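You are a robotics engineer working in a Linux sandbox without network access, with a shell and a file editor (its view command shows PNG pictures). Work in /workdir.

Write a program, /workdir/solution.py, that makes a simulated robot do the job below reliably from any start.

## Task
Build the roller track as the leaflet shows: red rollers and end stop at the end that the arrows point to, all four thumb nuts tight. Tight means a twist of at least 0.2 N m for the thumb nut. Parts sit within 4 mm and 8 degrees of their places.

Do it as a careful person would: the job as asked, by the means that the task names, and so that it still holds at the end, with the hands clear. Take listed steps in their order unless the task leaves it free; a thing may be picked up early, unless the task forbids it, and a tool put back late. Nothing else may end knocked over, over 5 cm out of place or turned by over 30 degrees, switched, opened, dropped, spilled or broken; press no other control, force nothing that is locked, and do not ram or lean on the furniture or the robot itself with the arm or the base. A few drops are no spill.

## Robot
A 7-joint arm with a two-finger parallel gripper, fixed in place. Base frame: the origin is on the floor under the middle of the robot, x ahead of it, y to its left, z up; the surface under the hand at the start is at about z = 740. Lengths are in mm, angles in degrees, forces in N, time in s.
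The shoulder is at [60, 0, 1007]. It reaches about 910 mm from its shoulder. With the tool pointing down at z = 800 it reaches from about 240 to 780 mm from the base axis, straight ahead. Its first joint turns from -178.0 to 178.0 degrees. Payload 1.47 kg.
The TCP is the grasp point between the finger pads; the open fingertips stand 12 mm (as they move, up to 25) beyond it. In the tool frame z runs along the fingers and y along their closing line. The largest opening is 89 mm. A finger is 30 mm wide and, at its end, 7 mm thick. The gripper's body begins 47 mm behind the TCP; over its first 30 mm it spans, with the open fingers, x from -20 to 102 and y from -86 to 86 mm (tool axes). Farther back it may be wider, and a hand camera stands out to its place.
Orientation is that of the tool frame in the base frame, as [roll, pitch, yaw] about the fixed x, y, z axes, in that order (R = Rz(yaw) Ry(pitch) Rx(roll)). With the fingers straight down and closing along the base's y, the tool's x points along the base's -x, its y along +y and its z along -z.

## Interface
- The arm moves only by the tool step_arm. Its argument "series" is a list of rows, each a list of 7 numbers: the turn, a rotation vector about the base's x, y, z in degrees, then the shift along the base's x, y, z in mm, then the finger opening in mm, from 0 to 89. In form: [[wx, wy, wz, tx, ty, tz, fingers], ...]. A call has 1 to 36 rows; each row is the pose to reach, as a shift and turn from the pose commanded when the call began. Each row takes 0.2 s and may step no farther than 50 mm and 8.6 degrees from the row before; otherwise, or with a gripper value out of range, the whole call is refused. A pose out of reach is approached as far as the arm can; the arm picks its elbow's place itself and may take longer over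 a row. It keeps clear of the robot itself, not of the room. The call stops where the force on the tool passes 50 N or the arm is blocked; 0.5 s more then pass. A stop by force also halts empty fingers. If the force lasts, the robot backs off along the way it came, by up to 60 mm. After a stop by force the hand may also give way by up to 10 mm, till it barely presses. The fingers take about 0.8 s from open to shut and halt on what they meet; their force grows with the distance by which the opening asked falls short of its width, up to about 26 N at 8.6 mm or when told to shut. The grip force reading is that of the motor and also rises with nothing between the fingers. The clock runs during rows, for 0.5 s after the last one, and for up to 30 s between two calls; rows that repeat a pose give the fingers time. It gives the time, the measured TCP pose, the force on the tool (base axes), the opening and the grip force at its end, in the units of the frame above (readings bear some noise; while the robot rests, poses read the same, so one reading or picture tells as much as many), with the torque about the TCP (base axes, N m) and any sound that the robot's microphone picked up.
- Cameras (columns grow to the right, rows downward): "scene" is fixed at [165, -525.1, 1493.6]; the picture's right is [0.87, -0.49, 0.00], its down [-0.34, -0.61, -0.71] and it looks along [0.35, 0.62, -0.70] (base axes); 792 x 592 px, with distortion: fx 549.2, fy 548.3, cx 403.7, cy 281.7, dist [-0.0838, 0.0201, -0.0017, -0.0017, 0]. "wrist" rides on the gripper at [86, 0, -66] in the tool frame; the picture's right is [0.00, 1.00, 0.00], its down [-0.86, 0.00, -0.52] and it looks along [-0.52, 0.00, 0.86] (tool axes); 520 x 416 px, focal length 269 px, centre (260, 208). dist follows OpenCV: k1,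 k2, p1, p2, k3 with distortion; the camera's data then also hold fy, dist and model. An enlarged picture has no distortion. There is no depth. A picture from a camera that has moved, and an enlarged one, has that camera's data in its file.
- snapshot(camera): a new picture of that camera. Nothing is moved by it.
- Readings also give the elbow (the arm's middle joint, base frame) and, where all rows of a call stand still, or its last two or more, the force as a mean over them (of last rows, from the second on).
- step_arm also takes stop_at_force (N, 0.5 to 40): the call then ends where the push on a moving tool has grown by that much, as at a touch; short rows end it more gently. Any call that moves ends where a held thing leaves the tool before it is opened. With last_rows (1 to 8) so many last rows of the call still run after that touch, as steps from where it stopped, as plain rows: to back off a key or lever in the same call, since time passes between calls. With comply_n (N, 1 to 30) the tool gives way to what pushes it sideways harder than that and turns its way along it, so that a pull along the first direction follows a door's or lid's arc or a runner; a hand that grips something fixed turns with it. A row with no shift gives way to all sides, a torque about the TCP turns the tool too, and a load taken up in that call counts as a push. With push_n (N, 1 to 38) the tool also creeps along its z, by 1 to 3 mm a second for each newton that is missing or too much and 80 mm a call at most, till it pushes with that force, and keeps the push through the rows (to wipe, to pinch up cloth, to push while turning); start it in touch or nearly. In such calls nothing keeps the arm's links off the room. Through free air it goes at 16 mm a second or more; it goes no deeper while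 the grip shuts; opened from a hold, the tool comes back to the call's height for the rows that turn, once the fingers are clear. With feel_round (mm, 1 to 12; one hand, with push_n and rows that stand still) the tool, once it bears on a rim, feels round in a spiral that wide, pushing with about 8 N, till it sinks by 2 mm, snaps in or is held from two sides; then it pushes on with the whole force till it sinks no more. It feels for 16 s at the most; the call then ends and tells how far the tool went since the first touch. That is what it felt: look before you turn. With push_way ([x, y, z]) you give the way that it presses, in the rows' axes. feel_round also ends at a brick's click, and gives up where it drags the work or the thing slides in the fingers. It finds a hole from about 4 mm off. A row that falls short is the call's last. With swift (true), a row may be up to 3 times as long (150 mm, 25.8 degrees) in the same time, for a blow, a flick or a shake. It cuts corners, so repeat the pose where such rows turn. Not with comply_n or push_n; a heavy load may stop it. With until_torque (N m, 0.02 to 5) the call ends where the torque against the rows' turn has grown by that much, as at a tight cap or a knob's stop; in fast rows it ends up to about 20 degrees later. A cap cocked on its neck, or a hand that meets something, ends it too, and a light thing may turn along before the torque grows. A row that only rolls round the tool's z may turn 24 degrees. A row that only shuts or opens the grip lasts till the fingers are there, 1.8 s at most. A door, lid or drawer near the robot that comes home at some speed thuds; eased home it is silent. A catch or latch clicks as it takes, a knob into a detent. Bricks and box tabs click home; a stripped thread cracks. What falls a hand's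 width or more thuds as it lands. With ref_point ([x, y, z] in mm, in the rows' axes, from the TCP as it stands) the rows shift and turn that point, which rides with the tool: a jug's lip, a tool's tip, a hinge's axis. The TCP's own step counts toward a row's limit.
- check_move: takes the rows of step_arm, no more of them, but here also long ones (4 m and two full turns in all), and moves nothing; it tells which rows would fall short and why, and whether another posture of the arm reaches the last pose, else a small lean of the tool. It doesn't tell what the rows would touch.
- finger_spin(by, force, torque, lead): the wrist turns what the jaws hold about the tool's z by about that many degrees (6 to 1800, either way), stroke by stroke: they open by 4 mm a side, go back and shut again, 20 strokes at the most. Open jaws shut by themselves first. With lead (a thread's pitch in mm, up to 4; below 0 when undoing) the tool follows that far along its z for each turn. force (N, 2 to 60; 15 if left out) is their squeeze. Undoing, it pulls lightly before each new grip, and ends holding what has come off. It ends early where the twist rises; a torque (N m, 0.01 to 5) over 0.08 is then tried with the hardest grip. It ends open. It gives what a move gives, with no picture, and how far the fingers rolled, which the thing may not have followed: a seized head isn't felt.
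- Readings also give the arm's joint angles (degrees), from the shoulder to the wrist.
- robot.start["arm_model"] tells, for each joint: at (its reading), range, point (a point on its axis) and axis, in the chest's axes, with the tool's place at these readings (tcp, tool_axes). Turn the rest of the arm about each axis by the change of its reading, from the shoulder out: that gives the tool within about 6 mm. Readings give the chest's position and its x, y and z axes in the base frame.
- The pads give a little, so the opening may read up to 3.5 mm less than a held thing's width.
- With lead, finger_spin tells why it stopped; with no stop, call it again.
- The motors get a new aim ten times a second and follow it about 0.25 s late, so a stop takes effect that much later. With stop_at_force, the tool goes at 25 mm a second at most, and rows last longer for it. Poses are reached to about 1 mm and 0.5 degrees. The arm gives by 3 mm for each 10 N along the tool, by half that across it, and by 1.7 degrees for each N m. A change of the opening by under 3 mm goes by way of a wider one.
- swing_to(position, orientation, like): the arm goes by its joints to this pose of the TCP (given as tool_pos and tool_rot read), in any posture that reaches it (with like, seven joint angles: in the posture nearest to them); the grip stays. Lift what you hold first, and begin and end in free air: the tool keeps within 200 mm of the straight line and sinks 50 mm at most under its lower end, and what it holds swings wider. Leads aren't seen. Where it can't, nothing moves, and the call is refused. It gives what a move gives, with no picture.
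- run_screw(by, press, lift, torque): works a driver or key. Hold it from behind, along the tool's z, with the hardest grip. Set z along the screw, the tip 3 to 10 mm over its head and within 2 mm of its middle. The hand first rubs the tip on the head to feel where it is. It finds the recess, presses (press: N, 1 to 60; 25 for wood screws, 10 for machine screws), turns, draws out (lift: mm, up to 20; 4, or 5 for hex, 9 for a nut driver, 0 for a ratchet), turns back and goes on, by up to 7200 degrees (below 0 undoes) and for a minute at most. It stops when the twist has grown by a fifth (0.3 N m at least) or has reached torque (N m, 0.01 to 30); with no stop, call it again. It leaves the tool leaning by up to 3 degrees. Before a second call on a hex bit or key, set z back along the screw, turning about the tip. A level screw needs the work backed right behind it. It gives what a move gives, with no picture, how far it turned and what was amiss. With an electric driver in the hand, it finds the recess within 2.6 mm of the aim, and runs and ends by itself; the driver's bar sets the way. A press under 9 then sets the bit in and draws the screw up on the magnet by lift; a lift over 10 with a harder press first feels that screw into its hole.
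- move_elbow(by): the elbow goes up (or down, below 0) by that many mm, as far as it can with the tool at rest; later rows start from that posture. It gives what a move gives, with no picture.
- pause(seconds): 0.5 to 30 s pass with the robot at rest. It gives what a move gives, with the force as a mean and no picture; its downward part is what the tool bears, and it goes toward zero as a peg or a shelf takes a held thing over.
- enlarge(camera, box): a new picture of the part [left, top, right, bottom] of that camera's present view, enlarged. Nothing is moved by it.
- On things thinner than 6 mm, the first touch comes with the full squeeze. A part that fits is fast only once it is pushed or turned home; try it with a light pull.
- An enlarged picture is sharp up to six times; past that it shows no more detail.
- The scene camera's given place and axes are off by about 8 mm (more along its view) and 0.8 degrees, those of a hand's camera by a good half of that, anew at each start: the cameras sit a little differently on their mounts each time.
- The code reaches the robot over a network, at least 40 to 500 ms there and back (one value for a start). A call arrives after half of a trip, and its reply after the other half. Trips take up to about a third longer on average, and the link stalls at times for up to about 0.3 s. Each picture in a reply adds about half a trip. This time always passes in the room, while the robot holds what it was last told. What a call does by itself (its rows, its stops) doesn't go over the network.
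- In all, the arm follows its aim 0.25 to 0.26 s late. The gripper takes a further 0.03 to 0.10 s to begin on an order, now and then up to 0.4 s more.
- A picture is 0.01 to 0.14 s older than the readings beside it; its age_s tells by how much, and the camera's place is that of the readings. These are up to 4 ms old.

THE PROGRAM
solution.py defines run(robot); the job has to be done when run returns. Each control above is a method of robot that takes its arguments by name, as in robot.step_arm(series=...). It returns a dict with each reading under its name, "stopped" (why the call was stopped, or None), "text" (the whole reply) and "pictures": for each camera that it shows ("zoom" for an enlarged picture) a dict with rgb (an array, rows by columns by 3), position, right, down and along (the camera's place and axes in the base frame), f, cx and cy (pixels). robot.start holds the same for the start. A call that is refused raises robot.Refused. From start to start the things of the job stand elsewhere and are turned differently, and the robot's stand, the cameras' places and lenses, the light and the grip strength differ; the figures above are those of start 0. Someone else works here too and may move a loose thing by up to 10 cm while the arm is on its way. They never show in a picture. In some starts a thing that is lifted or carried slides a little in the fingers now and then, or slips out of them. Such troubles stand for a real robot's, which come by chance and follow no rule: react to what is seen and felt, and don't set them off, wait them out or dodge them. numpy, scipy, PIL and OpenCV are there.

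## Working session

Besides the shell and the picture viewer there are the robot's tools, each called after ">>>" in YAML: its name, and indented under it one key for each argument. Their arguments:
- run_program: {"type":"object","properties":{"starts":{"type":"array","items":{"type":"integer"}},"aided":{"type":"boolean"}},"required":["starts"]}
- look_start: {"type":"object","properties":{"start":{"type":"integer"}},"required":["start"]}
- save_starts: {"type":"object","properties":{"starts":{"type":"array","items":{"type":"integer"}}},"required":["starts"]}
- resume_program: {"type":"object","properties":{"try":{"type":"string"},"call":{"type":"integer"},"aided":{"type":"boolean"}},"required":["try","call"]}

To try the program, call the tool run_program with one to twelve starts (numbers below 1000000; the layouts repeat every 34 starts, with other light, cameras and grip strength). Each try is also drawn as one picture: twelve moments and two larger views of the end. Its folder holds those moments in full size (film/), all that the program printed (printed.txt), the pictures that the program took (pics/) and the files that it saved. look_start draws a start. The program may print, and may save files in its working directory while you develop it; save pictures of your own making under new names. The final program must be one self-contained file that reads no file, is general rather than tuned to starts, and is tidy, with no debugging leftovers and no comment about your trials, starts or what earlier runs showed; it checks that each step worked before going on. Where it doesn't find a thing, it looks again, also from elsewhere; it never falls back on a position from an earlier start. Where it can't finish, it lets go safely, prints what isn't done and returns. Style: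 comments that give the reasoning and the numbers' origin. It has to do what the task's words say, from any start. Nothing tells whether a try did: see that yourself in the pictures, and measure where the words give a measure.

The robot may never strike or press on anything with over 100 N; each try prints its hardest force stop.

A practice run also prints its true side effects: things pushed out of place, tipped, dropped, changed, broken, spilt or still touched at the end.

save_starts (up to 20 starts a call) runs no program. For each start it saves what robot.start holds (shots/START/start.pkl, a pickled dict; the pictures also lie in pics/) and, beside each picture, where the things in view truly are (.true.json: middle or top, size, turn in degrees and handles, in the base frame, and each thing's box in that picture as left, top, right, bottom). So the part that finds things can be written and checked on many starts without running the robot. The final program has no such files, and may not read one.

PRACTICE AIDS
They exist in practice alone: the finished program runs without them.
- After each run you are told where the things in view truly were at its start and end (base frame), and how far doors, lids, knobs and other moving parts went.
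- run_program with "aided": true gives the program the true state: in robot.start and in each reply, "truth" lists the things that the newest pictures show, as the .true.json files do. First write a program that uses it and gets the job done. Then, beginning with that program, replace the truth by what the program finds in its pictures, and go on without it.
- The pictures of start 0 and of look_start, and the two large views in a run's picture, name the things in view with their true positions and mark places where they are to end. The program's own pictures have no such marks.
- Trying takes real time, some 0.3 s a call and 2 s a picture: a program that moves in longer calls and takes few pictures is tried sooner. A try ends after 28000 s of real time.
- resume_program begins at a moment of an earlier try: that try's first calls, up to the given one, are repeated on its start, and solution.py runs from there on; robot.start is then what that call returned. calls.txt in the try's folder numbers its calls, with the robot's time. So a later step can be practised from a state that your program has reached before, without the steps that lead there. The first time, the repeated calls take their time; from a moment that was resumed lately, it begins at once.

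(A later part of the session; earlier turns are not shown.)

```bash
cd /workdir; wc -l src/*.py; cat src/p1_geom.py src/p2_shapes.py
```

```text
   114 src/p1_geom.py
   291 src/p2_shapes.py
   405 src/p3_vision.py
    89 src/p4_arm.py
   340 src/p5_bench.py
   203 src/p6_right.py
   505 src/p7_job.py
  1947 total
import collections
import contextlib
import functools
import itertools

import cv2
import numpy as np
from scipy import ndimage
from scipy.optimize import least_squares
from scipy.spatial import ConvexHull
from scipy.spatial.transform import Rotation


def frame(at=(0, 0, 0), turn=(0, 0, 0)):
    """A 4 x 4 pose from a place and a rotation vector in degrees."""
    pose = np.eye(4)
    pose[:3, :3] = Rotation.from_rotvec(np.array(turn, float), degrees=True).as_matrix()
    pose[:3, 3] = at
    return pose


def flat(x, y, z, yaw=0.0):
    return frame((x, y, z), (0, 0, yaw))


def inv(pose):
    return np.linalg.inv(pose)


def apply(pose, points):
    return np.asarray(points, float) @ pose[:3, :3].T + pose[:3, 3]


def turn_of(pose):
    return Rotation.from_matrix(pose[:3, :3]).as_rotvec(degrees=True)


def yaw_of(pose):
    return np.degrees(np.arctan2(pose[1, 0], pose[0, 0]))


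def tilt_of(pose):
    return np.degrees(np.arccos(np.clip(pose[2, 2], -1, 1)))


def raised(pose, by):
    return flat(0, 0, by) @ pose


def gap(a, b):
    """Distance (mm) and angle (degrees) between two poses."""
    return np.linalg.norm(a[:3, 3] - b[:3, 3]), np.linalg.norm(turn_of(inv(a) @ b))


DOWN = frame(turn=(180, 0, 0))
MOUNT = frame((86.3, 0, -66.35), (0, -31.15, 0)) @ frame(turn=(0, 0, 90))


class Kinematics:
    def __init__(self, start):
        model = start["arm_model"]
        chest = np.eye(4)
        chest[:3, :3] = np.array(start["chest axes"]).T
        chest[:3, 3] = start["chest position"]
        self.at = np.array(model["at"])
        self.range = np.array(model["range"])
        self.points = apply(chest, model["point"])
        axes = np.array(model["axis"]) @ chest[:3, :3].T
        self.axes = axes / np.linalg.norm(axes, axis=1)[:, None]
        self.tool = np.eye(4)
        self.tool[:3, :3] = Rotation.from_matrix(chest[:3, :3] @ np.array(model["tool_axes"]).T).as_matrix()
        self.tool[:3, 3] = apply(chest, model["tcp"])
        self.shoulder = self.points[1]

    def forward(self, joints):
        turns = Rotation.from_rotvec(self.axes * (joints - self.at)[:, None], degrees=True).as_matrix()
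        R, t = np.eye(3), np.zeros(3)
        axes, points = np.empty((7, 3)), np.empty((7, 3))
        for i, (turn, point) in enumerate(zip(turns, self.points)):
            axes[i], points[i] = R @ self.axes[i], R @ point + t
            R = R @ turn
            t = points[i] - R @ point
        pose = np.eye(4)
        pose[:3, :3], pose[:3, 3] = R @ self.tool[:3, :3], R @ self.tool[:3, 3] + t
        return pose, axes, points

    def way(self, a, b, step):
        """Tool poses from one posture to another, the joints turning by at most so many degrees."""
        return [self.forward(joints)[0] for joints in np.linspace(a, b, int(np.abs(b - a).max() / step) + 2)]

    def posture(self, pose, stretch=42.0):
        x, y = pose[:2, 3] - self.shoulder[:2]
        bearing = np.degrees(np.arctan2(y, x))
        joints = np.array([bearing, 15, 0, 95, 0, 70, (bearing - yaw_of(pose) + 180) % 360 - 180])
        used = [0, 1, 3, 4, 5, 6]
        for _ in range(40):
            now, axes, points = self.forward(joints)
            error = np.r_[pose[:3, 3] - now[:3, 3], 200 * np.radians(turn_of(pose @ inv(now)))]
            if np.abs(error).max() < 0.2:
                joints[6] = (joints[6] + 180) % 360 - 180
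                inside = (joints > self.range[:, 0] + 12) & (joints < self.range[:, 1] - 12)
                return joints if inside.all() and joints[3] >= stretch else None
            J = np.c_[np.cross(axes, now[:3, 3] - points), 200 * axes].T[:, used]
            step = np.degrees(np.linalg.solve(J.T @ J + 25 * np.eye(6), J.T @ error))
            joints[used] += step * min(1, 25 / np.abs(step).max())
            if joints[3] < stretch - 14:
                return None
        return None


def aimed(point, yaw, distance, slant):
    """Tool pose whose camera looks at a point, slant degrees off the vertical."""
    camera = flat(*point, yaw) @ frame(turn=(0, slant - 31.15, 0)) @ DOWN @ frame(turn=turn_of(MOUNT)) @ frame((0, 0, -distance))
    return camera @ inv(MOUNT)
class Shape:
    """A part as the camera and the planner need it, in the part's own frame.

    Edge samples (point, tangent, tube radius) are fitted to pictures. Blocks and rods hide
    edges and are obstacles. Core points lie inside the part and must show its colour.
    """

    def __init__(self, name, colour):
        self.name, self.colour = name, colour
        self.edges = np.zeros((0, 7))
        self.blocks, self.rods = [], []

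    def line(self, a, b, radius=0.0, spacing=4.0):
        a, b = np.array(a, float), np.array(b, float)
        length = np.linalg.norm(b - a)
        count = max(2, round(length / spacing))
        rows = [[*(a + (b - a) * (i + 1) / (count + 1)), *(b - a) / length, radius] for i in range(count)]
        self.edges = np.vstack([self.edges, rows])

    def outline(self, x0, x1, y0, y1, z, spacing=4.0):
        corners = [(x0, y0, z), (x1, y0, z), (x1, y1, z), (x0, y1, z)]
        for i in range(4):
            self.line(corners[i - 1], corners[i], spacing=spacing)

    def ring(self, centre, radius, axis=2, count=24):
        u, v = np.eye(3)[(axis + 1) % 3], np.eye(3)[(axis + 2) % 3]
        t = np.arange(count)[:, None] * 2 * np.pi / count
        points = np.array(centre) + radius * (np.cos(t) * u + np.sin(t) * v)
        self.edges = np.vstack([self.edges, np.c_[points, np.cos(t) * v - np.sin(t) * u, np.zeros(count)]])

    def rod(self, a, b, radius, spacing=3.0):
        self.rods.append((np.array(a, float), np.array(b, float), radius))
        for side in (-1, 1):
            self.line(a, b, side * radius, spacing)

    def block(self, low, high, top=True, bottom=True, uprights=True, spacing=4.0):
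        self.blocks.append((np.array(low, float), np.array(high, float)))
        for z, wanted in ((high[2], top), (low[2], bottom)):
            if wanted:
                self.outline(low[0], high[0], low[1], high[1], z, spacing)
        if uprights:
            for x in (low[0], high[0]):
                for y in (low[1], high[1]):
                    self.line((x, y, low[2]), (x, y, high[2]))

    def finish(self, core=()):
        self.core = np.array(core, float)
        self.pieces = [box_edges(low, high) for low, high in self.blocks]
        for a, b, radius in self.rods:
            rim = np.roll(disc(radius, 0), np.abs(b - a).argmax() + 1, axis=1)
            self.pieces.append(np.vstack([rim + centre for centre in np.linspace(a, b, int(np.linalg.norm(b - a) / 12) + 2)]))
        self.hull = np.vstack(self.pieces)
        self.low, self.high = self.hull.min(0), self.hull.max(0)
        self.corners = grid(*zip(self.low, self.high))
        return self

    def contour(self, eye):
        """The edge points; a rod's two side lines depend on where it is seen from."""
        points, tangents, radii = self.edges[:, :3], self.edges[:, 3:6], self.edges[:, 6:]
        side = np.cross(tangents, points - eye)
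        return points + radii * side / (np.linalg.norm(side, axis=1, keepdims=True) + 1e-9)

    def hides(self, points, eye, grow):
        """Which points lie behind this shape, grown by so many mm, as seen from the eye."""
        rays = eye - points
        hidden = np.zeros(len(points), bool)
        with np.errstate(all="ignore"):
            for low, high in self.blocks:
                a, b = (low - grow - points) / rays, (high + grow - points) / rays
                hidden |= np.minimum(a, b).max(1).clip(0) < np.maximum(a, b).min(1).clip(max=1)
            for a, b, radius in self.rods:
                length = np.linalg.norm(b - a)
                axis = (b - a) / length
                start, speed = (points - a) @ axis, rays @ axis
                q, d = points - a - start[:, None] * axis, rays - speed[:, None] * axis
                dd, qd = (d * d).sum(1), (q * d).sum(1)
                root = np.sqrt(qd * qd - dd * ((q * q).sum(1) - (radius + grow) ** 2))
                t0, t1 = (-grow - start) / speed, (length + grow - start) / speed
                enter = np.maximum((-qd - root) / dd, np.minimum(t0, t1))
                leave = np.minimum((-qd + root) / dd, np.maximum(t0, t1))
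                hidden |= enter.clip(0) < leave.clip(max=1)
        return hidden

    def distance(self, points):
        """Distances of these points from the shape, below zero inside it."""
        beyond = [np.maximum(low - points, points - high) for low, high in self.blocks]
        for a, b, radius in self.rods:
            out = np.abs(points - (a + b) / 2)
            along = out @ (a != b) - np.linalg.norm(b - a) / 2
            beyond.append(np.c_[along, np.linalg.norm(out * (a == b), axis=1) - radius])
        return np.min([np.linalg.norm(out.clip(0), axis=1) + out.max(1).clip(max=0) for out in beyond], 0)


def clearance(a, a_pose, b, b_pose, enough):
    """Distance between two shapes, but no more than enough."""
    least = enough
    for one, other, pose in ((a, b, inv(a_pose) @ b_pose), (b, a, inv(b_pose) @ a_pose)):
        corners = apply(pose, other.corners)
        if (corners.min(0) > one.high + enough).any() or (corners.max(0) < one.low - enough).any():
            return enough
        points = apply(pose, other.hull)
        points = points[((points > one.low - enough) & (points < one.high + enough)).all(1)]
        if len(points):
            least = min(least, one.distance(points).min())
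    return least


def grid(xs, ys, zs):
    return np.stack(np.meshgrid(xs, ys, zs, indexing="ij"), -1).reshape(-1, 3).astype(float)


def box_edges(low, high, spacing=10.0):
    """Points along the twelve edges of a box."""
    ends = [(a, b) for a, b in zip(low, high)]
    lines = [np.linspace(a, b, int((b - a) / spacing) + 2) for a, b in ends]
    return np.vstack([grid(*[lines[j] if j == i else ends[j] for j in range(3)]) for i in range(3)])


def disc(radius, z):
    t = np.radians(np.arange(0, 360, 20))
    return np.c_[radius * np.cos(t), radius * np.sin(t), np.full(len(t), z)]


STUD_X, STUD_Y, STUD_TOP = 68.0, 47.0, 65.0
PLATE_TOP, RAIL_TOP, BAR_TOP = 10.0, 40.0, 56.0
NOTCH_PITCH, AXLE_HEIGHT, PEG_X = 34.0, 31.0, 148.0


def make_base():
    shape = Shape("track base", "grey")
    shape.block((-169.2, -74.4, 0), (169.2, 74.4, PLATE_TOP), bottom=False, uprights=False, spacing=6)
    for y in (-65.5, 65.5):
        shape.line((-60, y - 3, PLATE_TOP), (-60, y + 3, PLATE_TOP))
        for side in (-1, 1):
            shape.line((-60, y + 3 * side, PLATE_TOP), (30, y + 3 * side, PLATE_TOP))
            shape.line((30, y + 7.5 * side, PLATE_TOP), (60.7, y, PLATE_TOP))
            shape.line((30, y + 7.5 * side, PLATE_TOP), (30, y + 3 * side, PLATE_TOP))
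            stud = (side * STUD_X, np.sign(y) * STUD_Y)
            shape.rod((*stud, PLATE_TOP), (*stud, STUD_TOP - 1), 4)
            shape.ring((*stud, STUD_TOP), 2.9, count=10)
    return shape.finish(grid(np.arange(-160, 161, 10), np.arange(-55, 56, 11), [PLATE_TOP]))


def make_arrows():
    shape = Shape("arrows", "yellow")
    for y in (-65.5, 65.5):
        shape.blocks.append((np.array([-60, y - 3, PLATE_TOP - 1]), np.array([30, y + 3, PLATE_TOP])))
        shape.blocks.append((np.array([30, y - 7.5, PLATE_TOP - 1]), np.array([61, y + 7.5, PLATE_TOP])))
    return shape.finish()


def make_rail():
    shape = Shape("notched rail", "black")
    shape.block((-159.8, -8.9, 0), (159.8, 8.9, 18), top=False, uprights=False, spacing=6)
    cuts = [-159.8] + [(i - 3.5) * NOTCH_PITCH + side * 5 for i in range(8) for side in (-1, 1)] + [159.8]
    for x0, x1 in zip(cuts[::2], cuts[1::2]):
        shape.block((x0, -8.9, 0), (x1, 8.9, 29.8), bottom=False, uprights=False)
    for side in (-1, 1):
        for z in (0, 29.8):
            shape.ring((side * STUD_X, 0, z), 4.8)
        for y in (-8.9, 8.9):
            shape.line((side * 159.8, y, 0), (side * 159.8, y, 30))
    return shape.finish(grid(np.arange(-155, 156, 5), [-4, 4], [14]))


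def make_bar():
    shape = Shape("guide bar", "blue")
    shape.block((-159.8, -8.75, 0), (159.8, 8.75, 15.9), spacing=5)
    for side in (-1, 1):
        for z in (0, 15.9):
            shape.ring((side * STUD_X, 0, z), 4.6)
        shape.rod((side * PEG_X, 0, 16), (side * PEG_X, 0, 26), 3.9, 2)
    return shape.finish(grid(np.arange(-155, 156, 5), [-4, 4], [8]))


def make_roller(name, colour):
    shape = Shape(name, colour)
    shape.rod((-34.7, 0, 0), (34.7, 0, 0), 11)
    for side in (-1, 1):
        shape.ring((side * 34.7, 0, 0), 11, axis=0, count=32)
        shape.ring((side * 36, 0, 0), 9.7, axis=0, count=32)
        shape.rod((side * 36, 0, 0), (side * 50.5, 0, 0), 3)
        shape.ring((side * 51, 0, 0), 2.6, axis=0, count=12)
    return shape.finish(grid(np.arange(-30, 31, 5), [-5, 0, 5], [0]))


def make_nut():
    shape = Shape("thumb nut", "brass")
    shape.rod((0, 0, 6), (0, 0, 15.9), 12.7, 2)
    shape.rod((0, 0, 0), (0, 0, 6), 8)
    shape.ring((0, 0, 15.9), 12.7, count=36)
    shape.ring((0, 0, 6), 12.7, count=36)
    shape.ring((0, 0, 15.9), 4.2, count=36)
    shape.ring((0, 0, 0), 7.9, count=24)
    shape.ring((0, 0, 0), 4.2, count=24)
    return shape.finish(disc(8.5, 13))


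def make_sensor():
    shape = Shape("tray sensor", "yellow")
    shape.rod((0, 0, 10.3), (0, 0, 29.4), 11.9, 2)
    shape.rod((0, 0, 0), (0, 0, 10), 7.8)
    shape.ring((0, 0, 29.3), 11.7, count=24)
    shape.ring((0, 0, 10.6), 11.7, count=36)
    shape.ring((0, 0, 30), 3.1, count=20)
    shape.ring((0, 0, 0.5), 7.7, count=24)
    return shape.finish(disc(7.5, 21))


def make_stop():
    shape = Shape("end stop", "orange")
    shape.block((-55.7, -9.8, 0), (55.7, 9.8, 19.7), spacing=3)
    for side in (-1, 1):
        shape.ring((side * STUD_Y, 0, 0), 5)
    shape.blocks.append((np.array([-28.0, -12, 3]), np.array([28.0, 12, 17])))
    return shape.finish(grid(np.arange(-50, 51, 5), [-5, 0, 5], [16]))


def make_bridge():
    shape = Shape("sensor bridge", "white")
    shape.block((-55.8, -13.8, 40), (55.8, 13.8, 49.7), bottom=False, spacing=3)
    shape.ring((0, 0, 49.7), 8.6, count=32)
    for side in (-1, 1):
        shape.line((-38, side * 13.8, 40), (38, side * 13.8, 40))
        x0, x1 = sorted((side * 38.2, side * 55.8))
        shape.block((x0, -13.8, 0), (x1, 13.8, 40), top=False)
        shape.ring((side * STUD_Y, 0, 0), 5)
    core = grid(np.arange(-50, 51, 5), [-8, 0, 8], [48])
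    return shape.finish(core[np.abs(core[:, 0]) > 12])


def make_leaflet():
    """An A3 sheet that leans back by 30 degrees; x runs along its foot, y away from the reader."""
    shape = Shape("leaflet", "paper")
    lean = np.tan(np.radians(30))
    shape.line((-210, 0, 0), (210, 0, 0), spacing=6)
    for x in (-210, 210):
        shape.line((x, 0, 0), (x, 120 * lean, 120))
    for z in range(0, 260, 20):
        shape.blocks.append((np.array([-210, z * lean + 3, z]), np.array([210, 190, z + 20.0])))
    return shape.finish([(x, z * lean, z) for x in range(-200, 201, 8) for z in (8, 14, 20, 26)])


def make_spools():
    """The stack of spools beside the leaflet's left edge, in the leaflet's frame, with room to spare."""
    shape = Shape("spools", "black")
    shape.block((-460, 30, 0), (-210, 280, 210))
    return shape.finish()


def make_rack():
    """The tray in which the rollers come: a thin floor, and two walls that carry their axles."""
    shape = Shape("roller rack", "black")
    shape.block((-168, -51, 0), (168, 51, 2))
    for y in (-51, 39):
        shape.block((-168, y, 0), (168, y + 12, 24.5))
    return shape.finish()


BASE, RAIL, BAR, NUT = make_base(), make_rail(), make_bar(), make_nut()
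PLAIN, BRAKE = make_roller("plain roller", "steel"), make_roller("red roller", "red")
SENSOR, STOP, BRIDGE = make_sensor(), make_stop(), make_bridge()
ARROWS, LEAFLET, SPOOLS, RACK = make_arrows(), make_leaflet(), make_spools(), make_rack()
ROLLERS, ROUND = (PLAIN, BRAKE), (NUT, SENSOR)


def fingertip(opening):
    """How far the fingertips stand beyond the TCP; they swing on links."""
    return np.interp(opening, (0, 20, 30, 40, 60, 75, 89), (24.5, 25.2, 24.9, 24.0, 21.2, 17.5, 12.3))


def hand_boxes(opening):
    """Finger, its rib and its links, for each side, in the tool frame."""
    inner, tip = opening / 2, fingertip(opening)
    one = np.array([[(-15, inner, tip - 42), (15, inner + 7, tip)],
                    [(-10, inner + 7, tip - 42), (10, inner + 13, tip - 19)],
                    [(-18, inner - 1, tip - 60), (18, inner + 22, tip - 40)],
                    [(-20, inner - 3, -80), (20, inner + 45, tip - 60)]])
    return np.vstack([one, np.sort(one * (1, -1, 1), axis=1)])


@functools.lru_cache(maxsize=None)
def hand(opening):
    """Fingers, body, camera and wrist, in the tool frame."""
    shape = Shape("hand", "black")
    shape.blocks = list(hand_boxes(opening))
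    for low, high in (((-22, -54, -80), (22, 54, -47)), ((-42, -56, -150), (42, 56, -77)),
                      ((60, -24, -115), (122, 24, -47)), ((0, -24, -135), (110, 24, -77)),
                      ((-60, -60, -290), (60, 60, -150))):
        shape.block(low, high, top=False, bottom=False, uprights=False)
    return shape.finish()
```

```bash
cd /workdir; cat src/p6_right.py; cat /tmp/t1.py
```

```text
# Where a part can be pinched when it lies any way up: a box in its frame, and the axis across it.
ROLLER_PINCHES = [((-25, -11, -1), (25, 11, 1), 1), ((-36, -6, 4), (36, 6, 10), 0)]
PINCHES = {
    RAIL: [((-12, -9, 0), (12, 9, 30), 1), ((-12, -9, 0), (12, 9, 30), 2)],
    BAR: [((-30, -9, 0), (30, 9, 16), 1), ((-30, -9, 0), (30, 9, 16), 2)],
    STOP: [((-28, -12, 3), (28, 12, 17), 1), ((-28, -10, 0), (28, 10, 20), 2)],
    BRIDGE: [((-30, -14, 40), (30, 14, 50), 1), ((-30, -14, 40), (30, 14, 50), 2),
             ((38, -14, 0), (56, 14, 40), 0), ((38, -14, 0), (56, 14, 40), 1)],
    NUT: [((-13, -1, 6), (13, 1, 16), 0), ((-8, -8, 0), (8, 8, 16), 2)],
    SENSOR: [((-12, -1, 10), (12, 1, 30), 0)],
    PLAIN: ROLLER_PINCHES,
    BRAKE: ROLLER_PINCHES,
}
# Height of the centre of mass, from the parts' volumes.
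BALANCE = {RAIL: 14.3, BAR: 8.2, STOP: 10, BRIDGE: 31, NUT: 9.7, SENSOR: 17.5, PLAIN: 0, BRAKE: 0}
# Leaning farther than this, the finger links and the wrist come down on the table.
MOST_LEAN = 53
ROLLS = np.arange(-180, 180, 3)
UPWARD = np.c_[np.zeros(len(ROLLS)), np.sin(np.radians(ROLLS)), np.cos(np.radians(ROLLS))]
SIDEWAYS = np.cross(UPWARD, (1, 0, 0))

# A way to hold a part and set it down: the tool in the part's frame, the width between the pads,
# and the part's roll about its x when it is let go.
Pinch = collections.namedtuple("Pinch", "cost grasp width roll")


def topples(shape):
    """For each roll at which a part may be let go, the roll at which it comes to rest."""
    heights = -((shape.hull - (0, 0, BALANCE[shape])) @ UPWARD.T).min(0)
    index = np.arange(len(ROLLS))
    step = np.argmin([np.roll(heights, 1), heights - 1e-6, np.roll(heights, -1)], 0) - 1
    downhill = (index + step) % len(index)
    for _ in ROLLS:
        index = downhill[index]
    return ROLLS[index]


def slanted_pinches():
    """Pinches that stand a rail up from its side.

    The rail tips at 32 degrees from upright, and the hand can only bring it to 37. So the hand
    starts from a slant of 15 the other way: one pad on the edge of the rail's foot, the other's
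    tip on its teeth, 3.5 mm over the table. Friction holds that, at 26 degrees to the face.
    """
    for up, yaw, offset in itertools.product((-1, 1), (0, 180), (0, -12, 12, -24, 24)):
        slant = frame(turn=(up * 75, 0, 0))
        tip, edge = np.array([offset, -5.5 * up, 30]), np.array([offset, 9 * up, 0])
        width = up * (edge - tip) @ slant[:3, 1] * -1
        grasp = frame(tip) @ slant @ frame((0, -up * width / 2, -fingertip(width)), (0, 0, yaw))
        yield Pinch(abs(offset) / 12, grasp, round(width), up * 30)


@functools.lru_cache(maxsize=None)
def pinches(shape):
    """The cost is low where the part ends nearly upright, has little way to fall, and is held well."""
    rest = ROLLS if shape in ROLLERS else topples(shape)
    fall = np.abs((ROLLS - rest + 180) % 360 - 180)
    # The roll at release is taken to be uncertain by 9 degrees.
    worst = np.max([np.abs(np.roll(rest, shift)) for shift in range(-3, 4)], 0) * (shape not in ROLLERS)
    floor = (shape.hull @ UPWARD.T).min(0)
    ways = list(slanted_pinches()) if shape is RAIL else []
    for (low, high, axis), side, angle in itertools.product(PINCHES[shape], (-1, 1), range(0, 360, 10)):
        middle, width = np.add(low, high) / 2, high[axis] - low[axis]
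        face = grid(*[[middle[i]] if i == axis else np.arange(low[i], high[i] + 1) for i in range(3)])
        across, other = side * np.eye(3)[axis], np.eye(3)[axis - 1]
        jaws = frame(middle)
        jaws[:3, :3] = np.c_[np.cross(across, other), across, other]
        jaws = jaws @ frame(turn=(0, angle, 0))
        sideways, _, deep = apply(inv(jaws), face).T
        corners = np.vstack([grid(*zip(*block)) for block in hand(width + 3).blocks])
        lean = np.degrees(np.arccos((-UPWARD @ jaws[:3, 2]).clip(-1, 1)))
        # With one pad on top, drawing the hand back rolls a well-covered part on by 15 degrees.
        onward = 5 * np.sign(SIDEWAYS @ jaws[:3, 2]).astype(int) * (np.abs(UPWARD @ across) > 0.6)
        for bite, offset in itertools.product((5, 7, 9, 11, 14), range(-20, 21, 4)):
            tip = deep.min() + bite
            pressed = (np.abs(sideways - offset) < 14.5) & (deep <= tip)
            if pressed.sum() < 12:
                continue
            depth, spread = tip - deep[pressed].min(), np.sqrt(face[pressed].var(0).sum())
            grasp = jaws @ frame((offset, 0, tip - fingertip(width)))
            clear = (apply(grasp, corners) @ UPWARD.T).min(0) - floor
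            ends = (np.arange(len(ROLLS)) + onward * (depth >= 8 and shape is not RAIL)) % len(ROLLS)
            costs = (worst + fall)[ends] / 10 + lean / 25 - clear.clip(max=3) / 3
            costs[(clear < 0) | (lean > MOST_LEAN)] = np.inf
            if depth >= 4 and np.isfinite(costs.min()):
                lever = np.linalg.norm(face[pressed].mean(0) - (0, 0, BALANCE[shape]))
                hold = min(depth, 9) / 3 + min(spread, 5) / 2 - lever / 20
                ways.append(Pinch(costs.min() - hold, grasp, width, ROLLS[costs.argmin()]))
    return ways


def cells_under(points):
    index = ((points - CELLS[0, 0])[..., :2] / CELL).round().astype(int)
    return tuple(np.moveaxis(index.clip(0, np.array(CELLS.shape[:2]) - 1), -1, 0))


class Righting(Bench):
    """Plans how to take a part that lies awkwardly, and where to set it down, nearer to upright."""

    def reaches(self, tool, stretch):
        """Whether the arm gets there with its wrist, a ball of 60 mm about the sixth joint, in free air."""
        joints = self.arm.kinematics.posture(tool, stretch)
        if joints is None:
            return False
        wrist = self.arm.kinematics.forward(joints)[2][5:6]
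        distances = [shape.distance(apply(inv(pose), wrist))[0] for shape, pose in self.things() + self.fixtures]
        return min(distances + [wrist[0, 2] - TABLE]) > 75

    def plan_pinch(self, part, least):
        """Pinches that leave the fingers at least so much room, best first: (spin, pinch, opening)."""
        shape, options = part.shape, []
        axis = np.eye(3)[0 if shape in ROLLERS else 2]
        for angle in range(0, 360, 15) if shape in ROLLERS + ROUND else (0, 180):
            spin = frame(turn=axis * angle)
            up = (part.pose @ spin)[2, :3]
            for pinch in pinches(shape):
                lean = np.degrees(np.arccos(np.clip(-up @ pinch.grasp[:3, 2], -1, 1)))
                if lean < MOST_LEAN:
                    options.append((pinch.cost + lean / 25 + self.tried[shape, pinch.width, abs(pinch.roll)], spin, pinch))
        for cost, spin, pinch in sorted(options, key=lambda option: option[0]):
            tool = part.pose @ spin @ pinch.grasp
            if apply(tool, hand(pinch.width + 4).hull)[:, 2].min() < TABLE + 0.5 or self.spurned(tool):
                continue
            way_in = [tool @ frame((0, 0, -back)) for back in (0, 15, 30)]
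            for opening in (pinch.width + 10, pinch.width + 6, pinch.width + 3):
                if (clearance(hand(opening), pinch.grasp, shape, np.eye(4), 2) > 0.9
                        and all(self.room(pose, opening, but=part, enough=3, table=False) > least for pose in way_in)):
                    if self.reaches(tool, 36) and self.reaches(raised(way_in[-1], 30), 36):
                        log("pinch", cost, pinch.width, opening, "roll", pinch.roll, "->", topples(shape)[ROLLS == pinch.roll], "lean", 180 - tilt_of(tool), pinch.grasp[:3, 3])  #dbg
                        yield spin, pinch, opening
                    break

    def landscape(self, but):
        """How high things stand in each cell, and which cells are well inside the table's edge."""
        heights, known = np.zeros(self.bare.shape), np.zeros(self.bare.shape, np.uint8)
        for shape, pose in self.things() + self.fixtures:
            for piece in shape.pieces:
                points = apply(pose, piece)
                outline = cv2.convexHull(np.int32(cells_under(points)[::-1]).T)
                patch = cv2.fillConvexPoly(np.zeros_like(known), outline, 1)
                known |= patch
                if pose is not but.pose:
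                    heights = np.maximum(heights, patch * (points[:, 2].max() - TABLE))
        # Known things hide a strip of the table. Anything else that is not table counts as 60 mm high.
        explained = ndimage.binary_closing(self.bare | ndimage.binary_dilation(known, iterations=4))
        table = self.over_table(CELLS.reshape(-1, 3), -15).reshape(self.bare.shape)
        heights[table & ~explained] = 60
        return heights, table

    def open_spot(self, part, pinch):
        """The tool's pose to set a part down in the open: on the table, or a long one on the base's plate."""
        shape, opening = part.shape, pinch.width + 3
        lying = frame(turn=(pinch.roll, 0, 0))
        lying = raised(lying, -apply(lying, shape.hull)[:, 2].min())
        body = np.unique((apply(lying, shape.hull) / 8).round() * (8, 8, 0), axis=0)
        palm = apply(lying @ pinch.grasp, hand(opening).hull)[::3]
        heights, table = self.landscape(part)
        tall, options = ndimage.maximum_filter(heights, 3), []
        for level in (0, PLATE_TOP) if shape in (RAIL, BAR) else (0,):
            spare = CELL * ndimage.distance_transform_edt(table & (heights < level + 2))
            even = ndimage.binary_erosion(table & (np.abs(heights - level) < 2), iterations=5)
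            middles = CELLS[::2, ::2][even[::2, ::2]] + (0, 0, level)
            for yaw in yaw_of(self.base) + np.arange(0, 360, 15):
                turn = flat(0, 0, 0, yaw)
                under = cells_under(middles[:, None] + apply(turn, body))
                margins = spare[under].min(1)
                fits = (margins >= 15) & ((heights[under] > level - 2).mean(1) > 0.8)
                spots, margins = middles[fits], margins[fits]
                clear = (tall[cells_under(spots[:, None] + apply(turn, palm))] < level + (palm[:, 2] - 6).clip(2)).all(1)
                reach = np.linalg.norm(spots[:, :2], axis=1)
                # Parts are easiest to take at about 520 mm from the robot's axis, with the fingers
                # pointing away from it; and they need room to topple or roll.
                outward = spots[:, :2] @ (turn @ lying @ pinch.grasp)[:2, 2] / reach
                costs = np.abs(reach - 520) / 80 - 2 * outward - margins.clip(max=60) / 12
                options += [(cost, flat(*spot, yaw)) for cost, spot in zip(costs[clear], spots[clear])]
        for _, place in sorted(options, key=lambda option: option[0])[:400]:
            tool = place @ lying @ pinch.grasp
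            if (self.reaches(tool, 45) and self.reaches(raised(tool, 90), 45)
                    and self.room(raised(tool, 8), opening, but=part, enough=6) >= 6):
                log("spot", place[:3, 3], yaw_of(place), "lean", 180 - tilt_of(tool), len(options))  #dbg
                return tool
        return None

    def plan_drag(self, part):
        """Where to press on a part's top, and the shift that takes it best clear of its neighbours."""
        points = apply(part.pose, part.shape.hull)
        middle = apply(part.pose, (part.shape.low + part.shape.high) / 2)
        central = np.linalg.norm((points - middle)[:, :2], axis=1) < 30
        if not central.any():
            return None
        heights, table = self.landscape(part)
        spare = CELL * ndimage.distance_transform_edt(table & (heights < points[:, 2].min() - TABLE + 4))
        options = []
        for yaw, by in itertools.product(range(0, 360, 30), (12, 24)):
            shift = by * flat(0, 0, 0, yaw)[:3, 0]
            margins = spare[cells_under(points + shift)]
            options.append((min(margins[central].min(), 25) + 10 * (margins > 0).mean() - by / 24, shift))
        shift = max(options, key=lambda option: option[0])[1]
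        for yaw in (0, 180, 90, 270):
            tool = flat(*middle[:2], points[central, 2].max() + fingertip(0), yaw_of(part.pose) + yaw) @ DOWN
            if all(self.reaches(pose, 36) and self.room(pose, 0, but=part, enough=2) > 1 for pose in (tool, frame(shift) @ tool)):
                return tool, shift
        return None
import sys; sys.path.insert(0,'/workdir/dev')
from core import *
for p in slanted_pinches():
    if p.cost==0:
        lying=frame(turn=(p.roll,0,0)); side=frame(turn=(np.sign(p.roll)*90,0,0))
        print(p.width,p.roll,p.grasp[:3,3],'lean pick',180-tilt_of(side@p.grasp),'rel',180-tilt_of(lying@p.grasp),'clear',apply(side@p.grasp,hand(p.width+4).hull)[:,2].min()+9, apply(lying@p.grasp,hand(p.width+3).hull)[:,2].min()-apply(lying,RAIL.hull)[:,2].min(), clearance(hand(p.width+3),p.grasp,RAIL,np.eye(4),3))
for sh in (RAIL,BAR,STOP,BRIDGE,NUT,SENSOR,PLAIN):
    t=time.time(); ways=pinches(sh); rest=topples(sh)
    print(sh.name,len(ways),'%.1fs'%(time.time()-t),'rests',sorted(set(rest.tolist()))[:12])
    if sh is PLAIN: continue
    for r in sorted(set(rest.tolist())):
        if r<=0 and r!=-180: continue
        opts=[]
        for a in (range(0,360,15) if sh in ROUND else (0,180)):
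            pose=frame(turn=(r,0,0))@flat(0,0,0,a); fl=apply(pose,sh.hull)[:,2].min()
            for p in ways:
                lean=180-tilt_of(pose@p.grasp)
                if lean<MOST_LEAN: opts.append((p.cost+lean/25,lean,pose,fl,p))
        opts.sort(key=lambda o:o[0])
        for c,lean,pose,fl,p in opts:
            if apply(pose@p.grasp,hand(p.width+4).hull)[:,2].min()-fl>0.5 and clearance(hand(p.width+3),p.grasp,sh,np.eye(4),2)>0.9:
                tip=apply(p.grasp,(0,0,fingertip(p.width)))
                log('   from',r,'cost',c,'lean',lean,'w',p.width,'tip',tip,'roll',p.roll,'->',rest[ROLLS==p.roll],'rel lean',180-tilt_of(frame(turn=(p.roll,0,0))@p.grasp)); break
```

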